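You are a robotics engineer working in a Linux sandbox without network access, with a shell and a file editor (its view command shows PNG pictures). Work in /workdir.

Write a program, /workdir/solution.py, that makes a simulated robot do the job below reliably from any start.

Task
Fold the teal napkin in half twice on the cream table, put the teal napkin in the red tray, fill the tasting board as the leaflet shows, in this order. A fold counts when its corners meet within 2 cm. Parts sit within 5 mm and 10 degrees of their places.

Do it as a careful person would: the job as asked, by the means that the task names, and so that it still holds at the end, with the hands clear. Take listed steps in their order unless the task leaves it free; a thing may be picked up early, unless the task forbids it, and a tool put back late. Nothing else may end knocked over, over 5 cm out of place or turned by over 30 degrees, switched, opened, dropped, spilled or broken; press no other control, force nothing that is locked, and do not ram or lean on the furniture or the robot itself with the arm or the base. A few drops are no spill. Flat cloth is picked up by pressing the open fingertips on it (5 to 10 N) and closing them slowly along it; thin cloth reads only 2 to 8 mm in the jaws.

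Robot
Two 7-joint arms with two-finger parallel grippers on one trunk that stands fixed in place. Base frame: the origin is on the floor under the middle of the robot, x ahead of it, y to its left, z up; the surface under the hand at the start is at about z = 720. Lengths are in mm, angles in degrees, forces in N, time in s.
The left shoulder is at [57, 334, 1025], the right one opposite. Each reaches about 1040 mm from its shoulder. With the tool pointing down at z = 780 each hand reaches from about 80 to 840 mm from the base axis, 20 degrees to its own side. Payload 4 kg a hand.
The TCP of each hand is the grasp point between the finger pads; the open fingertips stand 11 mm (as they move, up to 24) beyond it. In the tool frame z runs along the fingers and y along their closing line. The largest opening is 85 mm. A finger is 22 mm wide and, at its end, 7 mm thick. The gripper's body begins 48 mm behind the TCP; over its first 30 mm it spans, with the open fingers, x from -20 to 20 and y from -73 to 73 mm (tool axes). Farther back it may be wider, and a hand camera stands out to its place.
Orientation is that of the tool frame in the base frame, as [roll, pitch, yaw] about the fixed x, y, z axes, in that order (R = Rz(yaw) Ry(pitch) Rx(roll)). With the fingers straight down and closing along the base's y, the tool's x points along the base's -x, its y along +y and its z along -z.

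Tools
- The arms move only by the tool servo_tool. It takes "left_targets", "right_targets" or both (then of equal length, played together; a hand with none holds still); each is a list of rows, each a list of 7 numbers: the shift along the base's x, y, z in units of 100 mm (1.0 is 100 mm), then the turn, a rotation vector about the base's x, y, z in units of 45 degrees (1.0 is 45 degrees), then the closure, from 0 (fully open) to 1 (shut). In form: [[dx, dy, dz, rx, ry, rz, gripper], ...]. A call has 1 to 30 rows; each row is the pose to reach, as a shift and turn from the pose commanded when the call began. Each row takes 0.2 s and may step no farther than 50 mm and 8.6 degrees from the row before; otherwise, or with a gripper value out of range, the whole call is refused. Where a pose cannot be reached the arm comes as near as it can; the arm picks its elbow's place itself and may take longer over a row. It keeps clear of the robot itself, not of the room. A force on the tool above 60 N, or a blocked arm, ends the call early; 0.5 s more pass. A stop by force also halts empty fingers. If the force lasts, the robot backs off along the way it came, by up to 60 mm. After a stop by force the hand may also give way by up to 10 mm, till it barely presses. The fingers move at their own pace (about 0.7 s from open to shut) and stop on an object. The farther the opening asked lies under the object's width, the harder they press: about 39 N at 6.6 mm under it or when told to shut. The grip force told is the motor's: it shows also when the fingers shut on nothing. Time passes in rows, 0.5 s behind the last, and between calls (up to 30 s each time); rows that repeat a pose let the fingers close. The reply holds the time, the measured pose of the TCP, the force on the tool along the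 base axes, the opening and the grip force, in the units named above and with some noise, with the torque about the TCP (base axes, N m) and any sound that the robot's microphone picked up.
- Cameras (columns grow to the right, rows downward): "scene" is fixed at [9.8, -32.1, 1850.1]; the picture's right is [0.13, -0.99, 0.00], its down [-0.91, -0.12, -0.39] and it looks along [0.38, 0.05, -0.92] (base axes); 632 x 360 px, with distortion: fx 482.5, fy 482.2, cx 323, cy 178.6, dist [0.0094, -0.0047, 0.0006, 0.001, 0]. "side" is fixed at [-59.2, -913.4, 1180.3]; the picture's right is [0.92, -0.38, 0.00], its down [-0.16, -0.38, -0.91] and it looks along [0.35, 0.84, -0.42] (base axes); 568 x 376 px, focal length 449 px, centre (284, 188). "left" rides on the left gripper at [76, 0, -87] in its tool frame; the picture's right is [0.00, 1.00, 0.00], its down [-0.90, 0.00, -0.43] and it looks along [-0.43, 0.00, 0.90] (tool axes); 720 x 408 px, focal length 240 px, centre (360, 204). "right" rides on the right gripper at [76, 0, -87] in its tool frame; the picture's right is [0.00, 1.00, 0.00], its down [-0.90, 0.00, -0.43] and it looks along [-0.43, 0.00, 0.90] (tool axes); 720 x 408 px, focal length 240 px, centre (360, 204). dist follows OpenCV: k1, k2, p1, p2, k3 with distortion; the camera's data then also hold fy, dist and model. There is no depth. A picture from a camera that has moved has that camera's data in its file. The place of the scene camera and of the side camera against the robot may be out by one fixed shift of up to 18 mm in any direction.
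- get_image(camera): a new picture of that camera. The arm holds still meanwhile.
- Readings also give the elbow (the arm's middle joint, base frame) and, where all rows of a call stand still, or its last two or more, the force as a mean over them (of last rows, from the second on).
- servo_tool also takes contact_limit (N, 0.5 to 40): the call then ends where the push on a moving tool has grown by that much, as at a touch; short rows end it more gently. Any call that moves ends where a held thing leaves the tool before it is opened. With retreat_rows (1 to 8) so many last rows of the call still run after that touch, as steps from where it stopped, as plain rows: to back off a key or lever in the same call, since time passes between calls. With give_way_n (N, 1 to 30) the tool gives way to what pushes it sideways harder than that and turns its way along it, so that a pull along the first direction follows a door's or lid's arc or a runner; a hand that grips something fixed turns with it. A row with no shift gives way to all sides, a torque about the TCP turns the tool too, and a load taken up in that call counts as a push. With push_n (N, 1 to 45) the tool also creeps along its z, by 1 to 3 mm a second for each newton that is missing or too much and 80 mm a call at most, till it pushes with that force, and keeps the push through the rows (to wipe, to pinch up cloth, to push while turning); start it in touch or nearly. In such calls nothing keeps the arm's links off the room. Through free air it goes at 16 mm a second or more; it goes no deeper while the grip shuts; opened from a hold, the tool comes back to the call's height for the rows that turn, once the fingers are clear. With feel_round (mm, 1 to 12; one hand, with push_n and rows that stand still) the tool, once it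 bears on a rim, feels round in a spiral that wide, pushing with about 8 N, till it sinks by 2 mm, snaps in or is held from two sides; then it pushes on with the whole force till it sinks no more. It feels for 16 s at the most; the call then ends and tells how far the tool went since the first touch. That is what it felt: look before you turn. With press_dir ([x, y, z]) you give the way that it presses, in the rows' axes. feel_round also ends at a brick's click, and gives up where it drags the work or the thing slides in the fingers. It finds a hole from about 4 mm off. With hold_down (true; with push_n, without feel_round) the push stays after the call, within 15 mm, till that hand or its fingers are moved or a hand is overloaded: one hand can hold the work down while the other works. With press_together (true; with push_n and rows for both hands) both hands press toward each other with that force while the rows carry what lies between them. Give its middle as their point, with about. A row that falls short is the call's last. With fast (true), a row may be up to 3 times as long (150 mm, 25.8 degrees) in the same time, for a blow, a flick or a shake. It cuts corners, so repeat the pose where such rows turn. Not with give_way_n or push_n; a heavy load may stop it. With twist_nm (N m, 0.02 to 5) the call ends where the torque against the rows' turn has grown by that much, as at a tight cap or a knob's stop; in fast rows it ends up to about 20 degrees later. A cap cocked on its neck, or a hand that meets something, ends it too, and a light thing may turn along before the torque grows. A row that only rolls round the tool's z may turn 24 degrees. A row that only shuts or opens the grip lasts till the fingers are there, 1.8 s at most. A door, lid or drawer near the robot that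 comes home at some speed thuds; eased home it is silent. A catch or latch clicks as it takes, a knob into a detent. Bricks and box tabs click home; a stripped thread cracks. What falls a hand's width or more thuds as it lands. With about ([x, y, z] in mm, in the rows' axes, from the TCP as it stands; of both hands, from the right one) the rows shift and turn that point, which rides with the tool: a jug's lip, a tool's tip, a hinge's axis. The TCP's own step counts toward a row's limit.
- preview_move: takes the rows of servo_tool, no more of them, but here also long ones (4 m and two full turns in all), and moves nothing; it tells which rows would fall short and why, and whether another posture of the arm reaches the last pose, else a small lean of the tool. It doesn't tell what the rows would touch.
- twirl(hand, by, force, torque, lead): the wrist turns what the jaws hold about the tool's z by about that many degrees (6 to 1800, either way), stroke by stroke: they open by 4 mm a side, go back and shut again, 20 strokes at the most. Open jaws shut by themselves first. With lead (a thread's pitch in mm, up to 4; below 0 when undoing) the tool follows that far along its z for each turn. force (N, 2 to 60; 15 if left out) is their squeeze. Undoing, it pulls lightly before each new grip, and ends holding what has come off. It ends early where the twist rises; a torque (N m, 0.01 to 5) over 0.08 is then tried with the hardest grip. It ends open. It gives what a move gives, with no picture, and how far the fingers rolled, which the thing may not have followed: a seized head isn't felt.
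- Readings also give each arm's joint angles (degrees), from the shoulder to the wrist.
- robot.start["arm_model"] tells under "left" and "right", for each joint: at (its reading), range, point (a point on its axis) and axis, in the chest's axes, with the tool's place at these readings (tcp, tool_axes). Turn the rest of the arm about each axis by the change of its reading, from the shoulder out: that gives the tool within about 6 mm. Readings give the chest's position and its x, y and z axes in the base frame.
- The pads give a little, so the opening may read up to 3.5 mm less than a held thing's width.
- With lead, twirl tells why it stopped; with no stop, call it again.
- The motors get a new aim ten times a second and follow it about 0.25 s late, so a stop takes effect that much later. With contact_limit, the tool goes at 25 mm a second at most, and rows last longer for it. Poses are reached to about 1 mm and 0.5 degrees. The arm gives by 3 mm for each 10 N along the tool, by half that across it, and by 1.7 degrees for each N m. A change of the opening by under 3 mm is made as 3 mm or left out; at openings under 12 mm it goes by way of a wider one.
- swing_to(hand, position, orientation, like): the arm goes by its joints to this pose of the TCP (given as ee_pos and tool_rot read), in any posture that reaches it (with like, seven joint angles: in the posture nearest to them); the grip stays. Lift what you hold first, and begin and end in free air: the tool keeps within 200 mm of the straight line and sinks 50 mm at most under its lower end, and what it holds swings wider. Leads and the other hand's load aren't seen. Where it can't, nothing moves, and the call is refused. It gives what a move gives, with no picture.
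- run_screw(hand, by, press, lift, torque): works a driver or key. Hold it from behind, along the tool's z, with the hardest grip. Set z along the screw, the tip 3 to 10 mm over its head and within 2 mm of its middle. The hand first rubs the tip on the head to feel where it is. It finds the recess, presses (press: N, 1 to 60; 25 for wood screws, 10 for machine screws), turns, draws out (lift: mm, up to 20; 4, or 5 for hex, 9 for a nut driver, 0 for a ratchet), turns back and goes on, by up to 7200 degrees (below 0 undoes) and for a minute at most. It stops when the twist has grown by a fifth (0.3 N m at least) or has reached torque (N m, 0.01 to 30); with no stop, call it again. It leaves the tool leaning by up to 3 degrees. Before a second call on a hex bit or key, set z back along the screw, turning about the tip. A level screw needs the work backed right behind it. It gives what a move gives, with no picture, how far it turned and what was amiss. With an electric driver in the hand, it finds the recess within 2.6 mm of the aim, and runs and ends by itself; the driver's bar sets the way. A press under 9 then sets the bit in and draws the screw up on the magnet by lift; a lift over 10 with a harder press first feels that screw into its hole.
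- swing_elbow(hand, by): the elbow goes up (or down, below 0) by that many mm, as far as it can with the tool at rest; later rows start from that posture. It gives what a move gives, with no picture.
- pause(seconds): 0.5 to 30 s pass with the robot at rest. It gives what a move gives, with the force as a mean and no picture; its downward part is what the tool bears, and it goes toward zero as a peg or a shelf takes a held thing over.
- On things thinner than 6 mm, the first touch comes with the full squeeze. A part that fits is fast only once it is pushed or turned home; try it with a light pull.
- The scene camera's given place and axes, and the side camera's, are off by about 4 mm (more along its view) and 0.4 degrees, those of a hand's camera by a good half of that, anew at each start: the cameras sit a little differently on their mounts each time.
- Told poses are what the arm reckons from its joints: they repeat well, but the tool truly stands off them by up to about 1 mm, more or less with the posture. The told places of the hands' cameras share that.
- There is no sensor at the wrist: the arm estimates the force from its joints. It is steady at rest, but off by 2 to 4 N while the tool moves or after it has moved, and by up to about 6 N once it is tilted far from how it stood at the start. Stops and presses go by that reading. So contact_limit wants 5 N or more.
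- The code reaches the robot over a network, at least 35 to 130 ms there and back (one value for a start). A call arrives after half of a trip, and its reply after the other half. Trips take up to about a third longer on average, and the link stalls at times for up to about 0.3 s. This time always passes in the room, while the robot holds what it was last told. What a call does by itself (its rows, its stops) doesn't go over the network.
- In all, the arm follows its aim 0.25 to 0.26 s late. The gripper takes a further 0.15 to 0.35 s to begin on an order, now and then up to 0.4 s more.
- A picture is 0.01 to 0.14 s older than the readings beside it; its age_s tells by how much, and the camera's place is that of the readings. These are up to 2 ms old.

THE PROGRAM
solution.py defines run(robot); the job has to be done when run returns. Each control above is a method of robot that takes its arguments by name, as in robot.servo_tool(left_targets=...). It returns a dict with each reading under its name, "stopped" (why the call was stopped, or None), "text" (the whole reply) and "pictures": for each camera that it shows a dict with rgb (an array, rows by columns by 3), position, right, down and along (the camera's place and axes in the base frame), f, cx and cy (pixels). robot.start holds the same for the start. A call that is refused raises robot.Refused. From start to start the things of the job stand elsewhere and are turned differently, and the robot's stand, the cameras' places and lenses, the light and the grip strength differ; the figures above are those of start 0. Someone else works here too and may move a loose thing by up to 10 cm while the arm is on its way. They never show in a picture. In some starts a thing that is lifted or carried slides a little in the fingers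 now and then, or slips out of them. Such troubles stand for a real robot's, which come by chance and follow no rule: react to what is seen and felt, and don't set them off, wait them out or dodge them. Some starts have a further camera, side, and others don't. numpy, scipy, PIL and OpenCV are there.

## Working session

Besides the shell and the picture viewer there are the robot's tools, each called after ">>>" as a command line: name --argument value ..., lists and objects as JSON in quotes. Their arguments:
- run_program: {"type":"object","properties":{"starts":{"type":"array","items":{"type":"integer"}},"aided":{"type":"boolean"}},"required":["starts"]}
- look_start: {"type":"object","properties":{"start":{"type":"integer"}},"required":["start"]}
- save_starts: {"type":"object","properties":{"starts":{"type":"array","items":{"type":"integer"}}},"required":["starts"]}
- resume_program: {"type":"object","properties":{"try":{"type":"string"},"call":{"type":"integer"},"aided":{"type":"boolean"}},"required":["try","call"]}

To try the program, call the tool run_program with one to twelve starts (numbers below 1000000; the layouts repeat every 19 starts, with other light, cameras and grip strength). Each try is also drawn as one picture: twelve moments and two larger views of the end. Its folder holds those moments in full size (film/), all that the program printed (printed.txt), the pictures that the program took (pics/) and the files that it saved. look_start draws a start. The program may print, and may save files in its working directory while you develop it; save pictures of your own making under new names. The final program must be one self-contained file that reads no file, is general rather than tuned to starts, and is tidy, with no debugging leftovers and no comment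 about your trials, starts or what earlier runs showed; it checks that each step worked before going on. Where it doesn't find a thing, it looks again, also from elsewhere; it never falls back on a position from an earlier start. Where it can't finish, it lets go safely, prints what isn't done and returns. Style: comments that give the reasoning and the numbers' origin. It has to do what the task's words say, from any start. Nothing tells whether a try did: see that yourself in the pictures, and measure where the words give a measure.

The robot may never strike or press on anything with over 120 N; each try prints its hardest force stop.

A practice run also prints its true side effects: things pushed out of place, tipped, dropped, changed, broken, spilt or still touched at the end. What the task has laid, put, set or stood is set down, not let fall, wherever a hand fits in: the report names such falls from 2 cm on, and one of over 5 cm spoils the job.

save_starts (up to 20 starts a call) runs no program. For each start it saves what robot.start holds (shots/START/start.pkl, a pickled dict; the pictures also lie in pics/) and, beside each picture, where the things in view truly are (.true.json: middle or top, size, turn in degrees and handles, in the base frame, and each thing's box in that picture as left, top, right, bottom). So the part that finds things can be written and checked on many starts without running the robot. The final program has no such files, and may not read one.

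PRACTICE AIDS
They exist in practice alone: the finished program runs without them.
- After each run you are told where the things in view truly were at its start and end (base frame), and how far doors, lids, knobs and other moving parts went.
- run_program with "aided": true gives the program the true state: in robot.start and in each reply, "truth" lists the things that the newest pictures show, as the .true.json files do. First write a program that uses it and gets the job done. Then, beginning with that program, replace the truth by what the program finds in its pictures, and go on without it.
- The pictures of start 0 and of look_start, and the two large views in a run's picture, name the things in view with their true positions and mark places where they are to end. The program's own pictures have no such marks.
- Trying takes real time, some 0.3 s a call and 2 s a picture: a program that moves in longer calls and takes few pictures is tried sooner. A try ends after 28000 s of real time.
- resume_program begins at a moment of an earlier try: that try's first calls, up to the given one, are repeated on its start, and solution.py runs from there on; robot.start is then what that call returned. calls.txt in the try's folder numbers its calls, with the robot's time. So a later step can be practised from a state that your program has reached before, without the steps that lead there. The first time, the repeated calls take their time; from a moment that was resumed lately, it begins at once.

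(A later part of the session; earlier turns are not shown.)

>>> run_program --starts '[1950,1951,1952,1953,1954,1955,1956,1957,1958,1959,1960,1961]' --aided true

```text
start 1950: the program ran to its end; ended at 517 s after 361 calls; force stops 0; side effects: tf cup0 on the floor; picture: runs/071_start1950/film.png
truly, at the start (base frame, mm): teal napkin middle [441.0, 6.0, 739.0], its own corners [[462.0, 109.0, 721.0], [499.0, -1.0, 721.0], [499.0, -73.0, 721.0], [361.0, -4.0, 721.0]], 22% lying open; cream table top [505.0, 0.0, 720.0], turned -90.0 degrees; red tray top [534.0, -298.0, 724.0], turned -87.0 degrees; vanilla taster middle [425.0, 345.0, 750.0], turned -78.0 degrees; wafer roll middle [535.0, 415.0, 762.0], turned -85.0 degrees; gelato spoon middle [544.0, 296.0, 771.0], turned -85.0 degrees; strawberry taster middle [442.0, 240.0, 750.0], turned 10.0 degrees; wafer roll middle [538.0, 376.0, 762.0], turned -85.0 degrees; gelato spoon middle [547.0, 256.0, 771.0], turned -85.0 degrees; chocolate taster middle [433.0, 520.0, 750.0], turned -49.0 degrees; wafer roll middle [541.0, 336.0, 762.0], turned -85.0 degrees; gelato spoon middle [550.0, 216.0, 771.0], turned -85.0 degrees; table number middle [554.0, 176.0, 771.0], turned -85.0 degrees; tasting leaflet middle [695.0, 423.0, 853.0], turned -90.0 degrees; garnish rack middle [544.0, 296.0, 734.0], turned -85.0 degrees; tasting board middle [330.0, 325.0, 730.0], turned -90.0 degrees
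truly, at the end (base frame, mm): teal napkin middle [441.0, 6.0, 739.0], its own corners [[462.0, 109.0, 721.0], [499.0, -1.0, 721.0], [499.0, -73.0, 721.0], [361.0, -4.0, 721.0]], 22% lying open; cream table top [505.0, 0.0, 720.0], turned -90.0 degrees; red tray top [534.0, -298.0, 724.0], turned -87.0 degrees; vanilla taster middle [561.0, 905.0, 23.0], turned -130.0 degrees; wafer roll middle [535.0, 415.0, 762.0], turned -85.0 degrees; gelato spoon middle [301.0, -256.0, 723.0], turned 81.0 degrees; strawberry taster middle [336.0, 340.0, 756.0], turned 23.0 degrees; wafer roll middle [330.0, 261.0, 797.0], turned -93.0 degrees; gelato spoon middle [367.0, 303.0, 770.0], turned -93.0 degrees; chocolate taster middle [330.0, 260.0, 756.0], turned -62.0 degrees; wafer roll middle [336.0, 340.0, 797.0], turned -90.0 degrees; gelato spoon middle [380.0, 386.0, 770.0], turned -94.0 degrees; table number middle [395.0, 403.0, 744.0], turned -101.0 degrees; tasting board middle [343.0, 332.0, 730.0], turned -94.0 degrees; garnish rack middle [545.0, 296.0, 734.0], turned -85.0 degrees; red tray middle [534.0, -298.0, 730.0], turned -87.0 degrees
Not done: number in hole 1: the dropped number is not to be seen; vanilla taster: the vanilla taster's top is not to be seen; wafer in vanilla: its taster is not in the board; spoon in hole 4: the arm fell short of its aim

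start 1951: the program ran to its end; ended at 577 s after 388 calls; force stops 0; side effects: none; picture: runs/071_start1951/film.png
truly, at the start (base frame, mm): teal napkin middle [453.0, -124.0, 737.0], its own corners [[494.0, -6.0, 721.0], [536.0, -108.0, 721.0], [510.0, -204.0, 721.0], [367.0, -139.0, 721.0]], 28% lying open; cream table top [505.0, -100.0, 720.0], turned -90.0 degrees; red tray top [446.0, -395.0, 724.0], turned -54.0 degrees; vanilla taster middle [441.0, 301.0, 750.0], turned -80.0 degrees; wafer roll middle [557.0, 304.0, 762.0], turned -94.0 degrees; gelato spoon middle [550.0, 184.0, 771.0], turned -94.0 degrees; strawberry taster middle [440.0, 146.0, 750.0], turned -158.0 degrees; wafer roll middle [555.0, 264.0, 762.0], turned -94.0 degrees; gelato spoon middle [547.0, 144.0, 771.0], turned -94.0 degrees; chocolate taster middle [453.0, 36.0, 750.0], turned -125.0 degrees; wafer roll middle [552.0, 224.0, 762.0], turned -94.0 degrees; gelato spoon middle [544.0, 104.0, 771.0], turned -94.0 degrees; table number middle [542.0, 64.0, 771.0], turned -94.0 degrees; garnish rack middle [550.0, 184.0, 734.0], turned -94.0 degrees; tasting leaflet middle [699.0, 310.0, 853.0], turned -90.0 degrees; tasting board middle [330.0, 225.0, 730.0], turned -90.0 degrees
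truly, at the end (base frame, mm): teal napkin middle [453.0, -124.0, 737.0], its own corners [[494.0, -6.0, 721.0], [536.0, -108.0, 721.0], [510.0, -204.0, 721.0], [367.0, -139.0, 721.0]], 28% lying open; red tray top [446.0, -395.0, 724.0], turned -54.0 degrees; vanilla taster middle [323.0, 314.0, 756.0], turned -80.0 degrees; wafer roll middle [322.0, 154.0, 797.0], turned -91.0 degrees; gelato spoon middle [519.0, 456.0, 723.0], turned -149.0 degrees; strawberry taster middle [322.0, 234.0, 756.0], turned -152.0 degrees; wafer roll middle [420.0, 219.0, 725.0], turned -74.0 degrees; gelato spoon middle [361.0, 199.0, 770.0], turned -90.0 degrees; chocolate taster middle [322.0, 153.0, 756.0], turned -123.0 degrees; wafer roll middle [323.0, 314.0, 797.0], turned -88.0 degrees; gelato spoon middle [357.0, 279.0, 770.0], turned -91.0 degrees; table number middle [387.0, 465.0, 725.0], turned 129.0 degrees; tasting board middle [330.0, 225.0, 730.0], turned -90.0 degrees; red tray middle [446.0, -395.0, 730.0], turned -54.0 degrees; garnish rack middle [549.0, 183.0, 734.0], turned -94.0 degrees; tasting leaflet middle [699.0, 310.0, 853.0], turned -90.0 degrees
Not done: number in hole 1: the dropped number is not to be seen; wafer in strawberry: the dropped wafer is not to be seen; spoon in hole 4: the arm fell short of its aim

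start 1952: the program ran to its end; ended at 543 s after 379 calls; force stops 0; side effects: none; picture: runs/071_start1952/film.png
truly, at the start (base frame, mm): teal napkin middle [423.0, -102.0, 739.0], its own corners [[463.0, -1.0, 722.0], [467.0, -107.0, 721.0], [434.0, -214.0, 721.0], [340.0, -65.0, 721.0]], 23% lying open; cream table top [505.0, -100.0, 720.0], turned -90.0 degrees; red tray top [465.0, -477.0, 724.0], turned -106.0 degrees; vanilla taster middle [472.0, 372.0, 750.0], turned -89.0 degrees; wafer roll middle [551.0, 352.0, 762.0], turned -92.0 degrees; gelato spoon middle [547.0, 232.0, 771.0], turned -92.0 degrees; strawberry taster middle [467.0, 100.0, 750.0], turned -32.0 degrees; wafer roll middle [550.0, 312.0, 762.0], turned -92.0 degrees; gelato spoon middle [546.0, 192.0, 771.0], turned -92.0 degrees; chocolate taster middle [441.0, 265.0, 750.0], turned 2.0 degrees; wafer roll middle [549.0, 272.0, 762.0], turned -92.0 degrees; gelato spoon middle [545.0, 152.0, 771.0], turned -92.0 degrees; table number middle [544.0, 112.0, 771.0], turned -92.0 degrees; tasting leaflet middle [694.0, 302.0, 853.0], turned -90.0 degrees; garnish rack middle [547.0, 232.0, 734.0], turned -92.0 degrees; tasting board middle [330.0, 225.0, 730.0], turned -90.0 degrees
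truly, at the end (base frame, mm): teal napkin middle [423.0, -102.0, 739.0], its own corners [[463.0, -1.0, 722.0], [467.0, -107.0, 721.0], [434.0, -214.0, 721.0], [340.0, -65.0, 721.0]], 23% lying open; cream table top [505.0, -100.0, 720.0], turned -90.0 degrees; red tray top [465.0, -477.0, 724.0], turned -106.0 degrees; vanilla taster middle [322.0, 313.0, 756.0], turned 122.0 degrees; wafer roll middle [344.0, 86.0, 725.0], turned 79.0 degrees; gelato spoon middle [364.0, 356.0, 723.0], turned 81.0 degrees; strawberry taster middle [322.0, 233.0, 756.0], turned -33.0 degrees; wafer roll middle [322.0, 233.0, 797.0], turned -92.0 degrees; gelato spoon middle [361.0, 199.0, 770.0], turned -90.0 degrees; chocolate taster middle [322.0, 153.0, 756.0], turned -3.0 degrees; wafer roll middle [322.0, 313.0, 797.0], turned -89.0 degrees; gelato spoon middle [356.0, 279.0, 770.0], turned -90.0 degrees; table number middle [253.0, 333.0, 725.0], turned -177.0 degrees; tasting board middle [330.0, 225.0, 730.0], turned -90.0 degrees; red tray middle [465.0, -477.0, 730.0], turned -106.0 degrees; garnish rack middle [547.0, 232.0, 734.0], turned -92.0 degrees
Not done: number in hole 1: the dropped number is not to be seen; wafer in chocolate: the dropped wafer is not to be seen; spoon in hole 4: stopped in row 8 (left hand): the held thing left the tool; the commanded pose is now the measured one

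start 1953: the program ran to its end; ended at 499 s after 365 calls; force stops 0; side effects: none; picture: runs/071_start1953/film.png
truly, at the start (base frame, mm): teal napkin middle [423.0, -144.0, 739.0], its own corners [[463.0, -40.0, 721.0], [467.0, -159.0, 721.0], [450.0, -233.0, 721.0], [359.0, -139.0, 721.0]], 20% lying open; cream table top [505.0, -100.0, 720.0], turned -90.0 degrees; red tray top [582.0, -417.0, 724.0], turned -107.0 degrees; vanilla taster middle [431.0, 245.0, 750.0], turned 162.0 degrees; wafer roll middle [534.0, 290.0, 762.0], turned -91.0 degrees; gelato spoon middle [532.0, 170.0, 771.0], turned -91.0 degrees; strawberry taster middle [381.0, 11.0, 750.0], turned 133.0 degrees; wafer roll middle [534.0, 250.0, 762.0], turned -91.0 degrees; gelato spoon middle [531.0, 130.0, 771.0], turned -91.0 degrees; chocolate taster middle [528.0, 411.0, 750.0], turned 159.0 degrees; wafer roll middle [533.0, 210.0, 762.0], turned -91.0 degrees; gelato spoon middle [531.0, 90.0, 771.0], turned -91.0 degrees; table number middle [530.0, 50.0, 771.0], turned -91.0 degrees; tasting leaflet middle [702.0, 297.0, 853.0], turned -90.0 degrees; garnish rack middle [532.0, 170.0, 734.0], turned -91.0 degrees; tasting board middle [330.0, 225.0, 730.0], turned -90.0 degrees
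truly, at the end (base frame, mm): teal napkin middle [423.0, -144.0, 739.0], its own corners [[463.0, -40.0, 721.0], [467.0, -159.0, 721.0], [450.0, -233.0, 721.0], [359.0, -139.0, 721.0]], 20% lying open; cream table top [505.0, -100.0, 720.0], turned -90.0 degrees; red tray top [582.0, -417.0, 724.0], turned -107.0 degrees; vanilla taster middle [322.0, 313.0, 756.0], turned -110.0 degrees; wafer roll middle [534.0, 290.0, 762.0], turned -91.0 degrees; gelato spoon middle [359.0, 119.0, 770.0], turned -90.0 degrees; strawberry taster middle [381.0, 11.0, 750.0], turned 133.0 degrees; wafer roll middle [322.0, 153.0, 797.0], turned -91.0 degrees; gelato spoon middle [360.0, 200.0, 770.0], turned -89.0 degrees; chocolate taster middle [322.0, 153.0, 756.0], turned 155.0 degrees; wafer roll middle [362.0, 248.0, 751.0], turned -27.0 degrees; gelato spoon middle [362.0, 250.0, 743.0], turned 102.0 degrees; table number middle [360.0, 328.0, 745.0], turned -133.0 degrees; tasting board middle [330.0, 225.0, 730.0], turned -90.0 degrees; garnish rack middle [531.0, 170.0, 734.0], turned -91.0 degrees; red tray middle [582.0, -417.0, 730.0], turned -107.0 degrees
Not done: number in hole 1: the dropped number is not to be seen; strawberry taster: the arm fell short of its aim; wafer in vanilla: the dropped wafer is not to be seen; wafer in strawberry: its taster is not in the board; spoon in hole 2: the fingers missed the part

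start 1954: the program ran to its end; ended at 789 s after 510 calls; force stops 0; side effects: none; picture: runs/071_start1954/film.png
truly, at the start (base frame, mm): teal napkin middle [537.0, -74.0, 740.0], its own corners [[588.0, 44.0, 721.0], [589.0, -83.0, 721.0], [589.0, -176.0, 721.0], [446.0, -34.0, 726.0]], 25% lying open; cream table top [605.0, -100.0, 720.0], turned -90.0 degrees; red tray top [628.0, -392.0, 724.0], turned -68.0 degrees; vanilla taster middle [529.0, 180.0, 750.0], turned -154.0 degrees; wafer roll middle [645.0, 320.0, 762.0], turned -92.0 degrees; gelato spoon middle [640.0, 200.0, 771.0], turned -92.0 degrees; strawberry taster middle [468.0, 424.0, 750.0], turned -81.0 degrees; wafer roll middle [643.0, 280.0, 762.0], turned -92.0 degrees; gelato spoon middle [639.0, 160.0, 771.0], turned -92.0 degrees; chocolate taster middle [554.0, 290.0, 750.0], turned 44.0 degrees; wafer roll middle [642.0, 240.0, 762.0], turned -92.0 degrees; gelato spoon middle [637.0, 120.0, 771.0], turned -92.0 degrees; table number middle [636.0, 80.0, 771.0], turned -92.0 degrees; tasting board middle [430.0, 225.0, 730.0], turned -90.0 degrees; garnish rack middle [640.0, 200.0, 734.0], turned -92.0 degrees; tasting leaflet middle [793.0, 311.0, 853.0], turned -92.0 degrees
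truly, at the end (base frame, mm): teal napkin middle [537.0, -74.0, 740.0], its own corners [[588.0, 44.0, 721.0], [589.0, -83.0, 721.0], [589.0, -176.0, 721.0], [446.0, -34.0, 726.0]], 25% lying open; cream table top [605.0, -100.0, 720.0], turned -90.0 degrees; red tray top [628.0, -392.0, 724.0], turned -68.0 degrees; vanilla taster middle [371.0, 455.0, 750.0], turned -154.0 degrees; wafer roll middle [646.0, 320.0, 762.0], turned -92.0 degrees; gelato spoon middle [651.0, 192.0, 752.0], turned -174.0 degrees; strawberry taster middle [404.0, 269.0, 756.0], turned -83.0 degrees; wafer roll middle [408.0, 190.0, 797.0], turned -88.0 degrees; gelato spoon middle [445.0, 240.0, 770.0], turned -87.0 degrees; chocolate taster middle [408.0, 190.0, 756.0], turned 47.0 degrees; wafer roll middle [482.0, 230.0, 755.0], turned -81.0 degrees; gelato spoon middle [686.0, 237.0, 723.0], turned -174.0 degrees; table number middle [400.0, 375.0, 745.0], turned 5.0 degrees; tasting board middle [413.0, 262.0, 730.0], turned -87.0 degrees; red tray middle [628.0, -392.0, 730.0], turned -68.0 degrees
Not done: number in hole 1: the dropped number is not to be seen; vanilla taster: the vanilla taster would not go into its well; wafer in vanilla: its taster is not in the board; wafer in strawberry: the dropped wafer is not to be seen; spoon in hole 2: the fingers missed the part; spoon in hole 4: the spoon's end is not to be seen

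start 1955: the program ran to its end; ended at 626 s after 434 calls; force stops 0; side effects: none; picture: runs/071_start1955/film.png
truly, at the start (base frame, mm): teal napkin middle [605.0, -165.0, 740.0], its own corners [[636.0, -47.0, 721.0], [671.0, -148.0, 721.0], [661.0, -231.0, 721.0], [495.0, -160.0, 722.0]], 23% lying open; cream table top [655.0, -150.0, 720.0], turned -90.0 degrees; red tray top [627.0, -420.0, 724.0], turned -102.0 degrees; vanilla taster middle [593.0, 200.0, 750.0], turned -117.0 degrees; wafer roll middle [690.0, 302.0, 762.0], turned -86.0 degrees; gelato spoon middle [698.0, 182.0, 771.0], turned -86.0 degrees; strawberry taster middle [601.0, 11.0, 750.0], turned 69.0 degrees; wafer roll middle [692.0, 262.0, 762.0], turned -86.0 degrees; gelato spoon middle [701.0, 142.0, 771.0], turned -86.0 degrees; chocolate taster middle [604.0, 341.0, 750.0], turned -65.0 degrees; wafer roll middle [695.0, 222.0, 762.0], turned -86.0 degrees; gelato spoon middle [704.0, 103.0, 771.0], turned -86.0 degrees; table number middle [707.0, 63.0, 771.0], turned -86.0 degrees; red tray middle [627.0, -420.0, 730.0], turned -102.0 degrees; tasting board middle [480.0, 175.0, 730.0], turned -90.0 degrees; garnish rack middle [698.0, 182.0, 734.0], turned -86.0 degrees
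truly, at the end (base frame, mm): teal napkin middle [605.0, -165.0, 740.0], its own corners [[636.0, -47.0, 721.0], [671.0, -148.0, 721.0], [661.0, -231.0, 721.0], [495.0, -160.0, 722.0]], 23% lying open; red tray top [627.0, -420.0, 724.0], turned -102.0 degrees; vanilla taster middle [474.0, 267.0, 756.0], turned -113.0 degrees; wafer roll middle [690.0, 302.0, 762.0], turned -85.0 degrees; gelato spoon middle [699.0, 182.0, 771.0], turned -85.0 degrees; strawberry taster middle [473.0, 187.0, 756.0], turned 67.0 degrees; wafer roll middle [472.0, 187.0, 797.0], turned -89.0 degrees; gelato spoon middle [512.0, 233.0, 770.0], turned -91.0 degrees; chocolate taster middle [464.0, 104.0, 761.0], turned -32.0 degrees; wafer roll middle [473.0, 267.0, 797.0], turned -92.0 degrees; gelato spoon middle [706.0, 102.0, 771.0], turned -39.0 degrees; table number middle [580.0, 275.0, 725.0], turned -101.0 degrees; tasting board middle [481.0, 179.0, 730.0], turned -91.0 degrees; red tray middle [627.0, -420.0, 730.0], turned -102.0 degrees
Not done: number in hole 1: the dropped number is not to be seen; chocolate taster: the fingers missed the part; wafer in chocolate: its taster is not in the board; spoon in hole 3: the fingers missed the part; spoon in hole 4: the fingers missed the part

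start 1956: the program ran to its end; ended at 643 s after 407 calls; force stops 0; side effects: none; picture: runs/071_start1956/film.png
truly, at the start (base frame, mm): teal napkin middle [452.0, -35.0, 738.0], its own corners [[484.0, 67.0, 721.0], [494.0, -45.0, 721.0], [479.0, -130.0, 721.0], [398.0, -30.0, 721.0]], 23% lying open; cream table top [555.0, -50.0, 720.0], turned -90.0 degrees; red tray top [596.0, -350.0, 724.0], turned -66.0 degrees; vanilla taster middle [418.0, 81.0, 750.0], turned 39.0 degrees; wafer roll middle [587.0, 377.0, 762.0], turned -90.0 degrees; gelato spoon middle [586.0, 257.0, 771.0], turned -90.0 degrees; strawberry taster middle [518.0, 446.0, 750.0], turned 93.0 degrees; wafer roll middle [586.0, 337.0, 762.0], turned -90.0 degrees; gelato spoon middle [585.0, 217.0, 771.0], turned -90.0 degrees; chocolate taster middle [504.0, 366.0, 750.0], turned 1.0 degrees; wafer roll middle [586.0, 297.0, 762.0], turned -90.0 degrees; gelato spoon middle [585.0, 177.0, 771.0], turned -90.0 degrees; table number middle [585.0, 137.0, 771.0], turned -90.0 degrees; garnish rack middle [586.0, 257.0, 734.0], turned -90.0 degrees; tasting leaflet middle [744.0, 374.0, 853.0], turned -90.0 degrees; tasting board middle [380.0, 275.0, 730.0], turned -90.0 degrees
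truly, at the end (base frame, mm): teal napkin middle [452.0, -35.0, 738.0], its own corners [[484.0, 67.0, 721.0], [494.0, -45.0, 721.0], [479.0, -130.0, 721.0], [398.0, -30.0, 721.0]], 23% lying open; cream table top [555.0, -50.0, 720.0], turned -90.0 degrees; red tray top [596.0, -350.0, 724.0], turned -66.0 degrees; vanilla taster middle [372.0, 361.0, 756.0], turned 41.0 degrees; wafer roll middle [373.0, 200.0, 797.0], turned -101.0 degrees; gelato spoon middle [411.0, 167.0, 770.0], turned -89.0 degrees; strawberry taster middle [373.0, 281.0, 756.0], turned 91.0 degrees; wafer roll middle [586.0, 338.0, 762.0], turned -90.0 degrees; gelato spoon middle [450.0, 510.0, 723.0], turned -151.0 degrees; chocolate taster middle [373.0, 201.0, 756.0], turned 4.0 degrees; wafer roll middle [461.0, 356.0, 725.0], turned 118.0 degrees; gelato spoon middle [411.0, 327.0, 770.0], turned -90.0 degrees; table number middle [475.0, 295.0, 724.0], turned -163.0 degrees; tasting board middle [381.0, 273.0, 730.0], turned -90.0 degrees; garnish rack middle [586.0, 257.0, 734.0], turned -90.0 degrees; red tray middle [596.0, -350.0, 730.0], turned -66.0 degrees
Not done: number in hole 1: the dropped number is not to be seen; wafer in vanilla: the dropped wafer is not to be seen; wafer in strawberry: the wafer's end is not to be seen; spoon in hole 3: the arm fell short of its aim

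start 1957: the program ran to its end; ended at 560 s after 378 calls; force stops 0; side effects: none; picture: runs/071_start1957/film.png
truly, at the start (base frame, mm): teal napkin middle [493.0, -136.0, 740.0], its own corners [[496.0, -26.0, 721.0], [550.0, -143.0, 739.0], [552.0, -195.0, 721.0], [437.0, -163.0, 721.0]], 21% lying open; cream table top [505.0, -100.0, 720.0], turned -90.0 degrees; red tray top [384.0, -403.0, 724.0], turned -84.0 degrees; vanilla taster middle [428.0, 224.0, 750.0], turned 161.0 degrees; wafer roll middle [557.0, 356.0, 762.0], turned -95.0 degrees; gelato spoon middle [547.0, 237.0, 771.0], turned -95.0 degrees; strawberry taster middle [460.0, 82.0, 750.0], turned -44.0 degrees; wafer roll middle [554.0, 317.0, 762.0], turned -95.0 degrees; gelato spoon middle [543.0, 197.0, 771.0], turned -95.0 degrees; chocolate taster middle [466.0, 393.0, 750.0], turned 99.0 degrees; wafer roll middle [550.0, 277.0, 762.0], turned -95.0 degrees; gelato spoon middle [540.0, 157.0, 771.0], turned -95.0 degrees; table number middle [536.0, 117.0, 771.0], turned -95.0 degrees; garnish rack middle [547.0, 237.0, 734.0], turned -95.0 degrees; tasting leaflet middle [699.0, 310.0, 853.0], turned -90.0 degrees; tasting board middle [330.0, 225.0, 730.0], turned -90.0 degrees
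truly, at the end (base frame, mm): teal napkin middle [493.0, -136.0, 740.0], its own corners [[496.0, -26.0, 721.0], [550.0, -143.0, 739.0], [552.0, -195.0, 721.0], [437.0, -163.0, 721.0]], 21% lying open; cream table top [505.0, -100.0, 720.0], turned -90.0 degrees; red tray top [384.0, -403.0, 724.0], turned -84.0 degrees; vanilla taster middle [324.0, 311.0, 756.0], turned -146.0 degrees; wafer roll middle [324.0, 152.0, 797.0], turned -90.0 degrees; gelato spoon middle [363.0, 197.0, 770.0], turned 91.0 degrees; strawberry taster middle [324.0, 232.0, 756.0], turned -43.0 degrees; wafer roll middle [321.0, 193.0, 745.0], turned -60.0 degrees; gelato spoon middle [545.0, 196.0, 771.0], turned 142.0 degrees; chocolate taster middle [325.0, 152.0, 756.0], turned -34.0 degrees; wafer roll middle [324.0, 312.0, 797.0], turned -90.0 degrees; gelato spoon middle [362.0, 278.0, 770.0], turned -90.0 degrees; table number middle [390.0, 364.0, 725.0], turned 46.0 degrees; red tray middle [384.0, -403.0, 730.0], turned -84.0 degrees; tasting board middle [332.0, 224.0, 730.0], turned -90.0 degrees; garnish rack middle [549.0, 236.0, 734.0], turned -95.0 degrees
Not done: number in hole 1: the dropped number is not to be seen; wafer in strawberry: the dropped wafer is not to be seen; spoon in hole 4: the fingers missed the part

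start 1958: the program ran to its end; ended at 505 s after 343 calls; force stops 0; side effects: none; picture: runs/071_start1958/film.png
truly, at the start (base frame, mm): teal napkin middle [507.0, -193.0, 739.0], its own corners [[541.0, -91.0, 721.0], [561.0, -199.0, 721.0], [555.0, -270.0, 724.0], [454.0, -186.0, 720.0]], 20% lying open; cream table top [655.0, -150.0, 720.0], turned -90.0 degrees; red tray top [736.0, -493.0, 724.0], turned -129.0 degrees; vanilla taster middle [578.0, 171.0, 750.0], turned 170.0 degrees; wafer roll middle [680.0, 295.0, 762.0], turned -90.0 degrees; gelato spoon middle [680.0, 175.0, 771.0], turned -90.0 degrees; strawberry taster middle [688.0, -39.0, 750.0], turned -178.0 degrees; wafer roll middle [680.0, 255.0, 762.0], turned -90.0 degrees; gelato spoon middle [680.0, 135.0, 771.0], turned -90.0 degrees; chocolate taster middle [565.0, -16.0, 750.0], turned -111.0 degrees; wafer roll middle [680.0, 215.0, 762.0], turned -90.0 degrees; gelato spoon middle [680.0, 95.0, 771.0], turned -90.0 degrees; table number middle [680.0, 55.0, 771.0], turned -90.0 degrees; tasting board middle [480.0, 175.0, 730.0], turned -90.0 degrees; garnish rack middle [680.0, 175.0, 734.0], turned -90.0 degrees; tasting leaflet middle [849.0, 208.0, 853.0], turned -89.0 degrees
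truly, at the end (base frame, mm): teal napkin middle [507.0, -193.0, 739.0], its own corners [[541.0, -91.0, 721.0], [561.0, -199.0, 721.0], [555.0, -270.0, 724.0], [454.0, -186.0, 720.0]], 20% lying open; cream table top [655.0, -150.0, 720.0], turned -90.0 degrees; red tray top [736.0, -493.0, 724.0], turned -129.0 degrees; vanilla taster middle [472.0, 261.0, 756.0], turned 168.0 degrees; wafer roll middle [624.0, 166.0, 725.0], turned 18.0 degrees; gelato spoon middle [507.0, 146.0, 770.0], turned 90.0 degrees; strawberry taster middle [472.0, 181.0, 756.0], turned -177.0 degrees; wafer roll middle [471.0, 181.0, 797.0], turned -91.0 degrees; gelato spoon middle [509.0, 64.0, 770.0], turned 90.0 degrees; chocolate taster middle [472.0, 101.0, 756.0], turned -115.0 degrees; wafer roll middle [472.0, 262.0, 797.0], turned -89.0 degrees; gelato spoon middle [510.0, 228.0, 770.0], turned -90.0 degrees; table number middle [582.0, 256.0, 764.0], turned -86.0 degrees; tasting board middle [480.0, 173.0, 730.0], turned -90.0 degrees
Not done: number in hole 1: the dropped number is not to be seen; wafer in chocolate: the dropped wafer is not to be seen

start 1959: the program ran to its end; ended at 717 s after 488 calls; force stops 0; side effects: tf wafer1 broken; picture: runs/071_start1959/film.png
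truly, at the start (base frame, mm): teal napkin middle [542.0, -59.0, 744.0], its own corners [[565.0, 52.0, 721.0], [595.0, -68.0, 721.0], [599.0, -140.0, 721.0], [452.0, -46.0, 721.0]], 22% lying open; cream table top [655.0, -50.0, 720.0], turned -90.0 degrees; red tray top [677.0, -361.0, 724.0], turned -80.0 degrees; vanilla taster middle [579.0, 274.0, 750.0], turned -81.0 degrees; wafer roll middle [697.0, 405.0, 762.0], turned -91.0 degrees; gelato spoon middle [695.0, 285.0, 771.0], turned -91.0 degrees; strawberry taster middle [594.0, 84.0, 750.0], turned -123.0 degrees; wafer roll middle [697.0, 365.0, 762.0], turned -91.0 degrees; gelato spoon middle [694.0, 245.0, 771.0], turned -91.0 degrees; chocolate taster middle [579.0, 384.0, 750.0], turned -68.0 degrees; wafer roll middle [696.0, 325.0, 762.0], turned -91.0 degrees; gelato spoon middle [693.0, 205.0, 771.0], turned -91.0 degrees; table number middle [693.0, 165.0, 771.0], turned -91.0 degrees; tasting board middle [480.0, 275.0, 730.0], turned -90.0 degrees
truly, at the end (base frame, mm): teal napkin middle [542.0, -59.0, 744.0], its own corners [[565.0, 52.0, 721.0], [595.0, -68.0, 721.0], [599.0, -140.0, 721.0], [452.0, -46.0, 721.0]], 22% lying open; cream table top [655.0, -50.0, 720.0], turned -90.0 degrees; red tray top [677.0, -361.0, 724.0], turned -80.0 degrees; vanilla taster middle [474.0, 365.0, 756.0], turned -80.0 degrees; wafer roll middle [473.0, 204.0, 797.0], turned -89.0 degrees; gelato spoon middle [511.0, 255.0, 770.0], turned -90.0 degrees; strawberry taster middle [474.0, 285.0, 756.0], turned -128.0 degrees; wafer roll middle [697.0, 365.0, 762.0], turned -92.0 degrees; gelato spoon middle [513.0, 328.0, 770.0], turned 90.0 degrees; chocolate taster middle [474.0, 205.0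, 756.0], turned -72.0 degrees; wafer roll middle [525.0, 339.0, 745.0], turned -102.0 degrees; gelato spoon middle [698.0, 205.0, 771.0], turned -56.0 degrees; table number middle [564.0, 455.0, 724.0], turned 81.0 degrees; tasting board middle [482.0, 277.0, 730.0], turned -90.0 degrees
Not done: number in hole 1: the dropped number is not to be seen; wafer in vanilla: the dropped wafer is not to be seen; wafer in strawberry: the dropped wafer is not to be seen; spoon in hole 4: the fingers missed the part

start 1960: the program ran to its end; ended at 660 s after 442 calls; force stops 0; side effects: none; picture: runs/071_start1960/film.png
truly, at the start (base frame, mm): teal napkin middle [469.0, -175.0, 739.0], its own corners [[497.0, -67.0, 723.0], [520.0, -173.0, 721.0], [522.0, -272.0, 721.0], [367.0, -143.0, 721.0]], 25% lying open; cream table top [505.0, -100.0, 720.0], turned -90.0 degrees; red tray top [440.0, -415.0, 724.0], turned -104.0 degrees; vanilla taster middle [439.0, 100.0, 750.0], turned -82.0 degrees; wafer roll middle [549.0, 326.0, 762.0], turned -88.0 degrees; gelato spoon middle [553.0, 206.0, 771.0], turned -88.0 degrees; strawberry taster middle [582.0, -15.0, 750.0], turned -145.0 degrees; wafer roll middle [551.0, 286.0, 762.0], turned -88.0 degrees; gelato spoon middle [554.0, 166.0, 771.0], turned -88.0 degrees; chocolate taster middle [407.0, 409.0, 750.0], turned -86.0 degrees; wafer roll middle [552.0, 246.0, 762.0], turned -88.0 degrees; gelato spoon middle [556.0, 126.0, 771.0], turned -88.0 degrees; table number middle [557.0, 86.0, 771.0], turned -88.0 degrees; tasting leaflet middle [699.0, 294.0, 853.0], turned -91.0 degrees; garnish rack middle [553.0, 206.0, 734.0], turned -88.0 degrees; tasting board middle [330.0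, 225.0, 730.0], turned -90.0 degrees
truly, at the end (base frame, mm): teal napkin middle [469.0, -175.0, 739.0], its own corners [[497.0, -67.0, 723.0], [520.0, -173.0, 721.0], [522.0, -272.0, 721.0], [367.0, -143.0, 721.0]], 25% lying open; cream table top [505.0, -100.0, 720.0], turned -90.0 degrees; red tray top [440.0, -415.0, 724.0], turned -104.0 degrees; vanilla taster middle [329.0, 334.0, 763.0], turned 166.0 degrees; wafer roll middle [549.0, 325.0, 762.0], turned -89.0 degrees; gelato spoon middle [553.0, 207.0, 771.0], turned 36.0 degrees; strawberry taster middle [337.0, 252.0, 756.0], turned -139.0 degrees; wafer roll middle [332.0, 173.0, 797.0], turned -86.0 degrees; gelato spoon middle [372.0, 211.0, 770.0], turned -95.0 degrees; chocolate taster middle [332.0, 172.0, 756.0], turned -55.0 degrees; wafer roll middle [414.0, 208.0, 755.0], turned -97.0 degrees; gelato spoon middle [379.0, 300.0, 770.0], turned -95.0 degrees; table number middle [376.0, 333.0, 760.0], turned -91.0 degrees; tasting board middle [345.0, 244.0, 730.0], turned -94.0 degrees; red tray middle [440.0, -415.0, 730.0], turned -104.0 degrees; garnish rack middle [552.0, 205.0, 734.0], turned -89.0 degrees
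Not done: number in hole 1: the dropped number is not to be seen; vanilla taster: the vanilla taster's top is not to be seen; wafer in vanilla: its taster is not in the board; wafer in strawberry: the dropped wafer is not to be seen; spoon in hole 4: the hole for the spoon is not to be seen

start 1961: the program ran to its end; ended at 543 s after 366 calls; force stops 0; side effects: none; picture: runs/071_start1961/film.png
truly, at the start (base frame, mm): teal napkin middle [445.0, -61.0, 741.0], its own corners [[471.0, 35.0, 724.0], [496.0, -65.0, 721.0], [480.0, -162.0, 721.0], [361.0, -45.0, 721.0]], 24% lying open; cream table top [555.0, 0.0, 720.0], turned -90.0 degrees; red tray top [434.0, -349.0, 724.0], turned -116.0 degrees; vanilla taster middle [483.0, 348.0, 750.0], turned -89.0 degrees; wafer roll middle [597.0, 360.0, 762.0], turned -88.0 degrees; gelato spoon middle [601.0, 240.0, 771.0], turned -88.0 degrees; strawberry taster middle [472.0, 147.0, 750.0], turned 139.0 degrees; wafer roll middle [598.0, 320.0, 762.0], turned -88.0 degrees; gelato spoon middle [602.0, 200.0, 771.0], turned -88.0 degrees; chocolate taster middle [569.0, 456.0, 750.0], turned -1.0 degrees; wafer roll middle [600.0, 280.0, 762.0], turned -88.0 degrees; gelato spoon middle [604.0, 160.0, 771.0], turned -88.0 degrees; table number middle [605.0, 120.0, 771.0], turned -88.0 degrees; tasting board middle [380.0, 325.0, 730.0], turned -90.0 degrees; tasting leaflet middle [749.0, 410.0, 853.0], turned -90.0 degrees; garnish rack middle [601.0, 240.0, 734.0], turned -88.0 degrees
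truly, at the end (base frame, mm): teal napkin middle [445.0, -61.0, 741.0], its own corners [[471.0, 35.0, 724.0], [496.0, -65.0, 721.0], [480.0, -162.0, 721.0], [361.0, -45.0, 721.0]], 24% lying open; cream table top [555.0, 0.0, 720.0], turned -90.0 degrees; red tray top [434.0, -349.0, 724.0], turned -116.0 degrees; vanilla taster middle [373.0, 414.0, 756.0], turned -84.0 degrees; wafer roll middle [424.0, 194.0, 725.0], turned -67.0 degrees; gelato spoon middle [412.0, 221.0, 770.0], turned 90.0 degrees; strawberry taster middle [373.0, 334.0, 756.0], turned 163.0 degrees; wafer roll middle [373.0, 335.0, 797.0], turned -90.0 degrees; gelato spoon middle [410.0, 304.0, 770.0], turned -89.0 degrees; chocolate taster middle [374.0, 254.0, 756.0], turned 2.0 degrees; wafer roll middle [373.0, 414.0, 797.0], turned -87.0 degrees; gelato spoon middle [411.0, 381.0, 770.0], turned -89.0 degrees; table number middle [407.0, 396.0, 745.0], turned 131.0 degrees; tasting board middle [381.0, 326.0, 730.0], turned -90.0 degrees; red tray middle [434.0, -349.0, 730.0], turned -116.0 degrees; garnish rack middle [602.0, 239.0, 734.0], turned -88.0 degrees
Not done: number in hole 1: the dropped number is not to be seen; wafer in chocolate: the dropped wafer is not to be seen
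```

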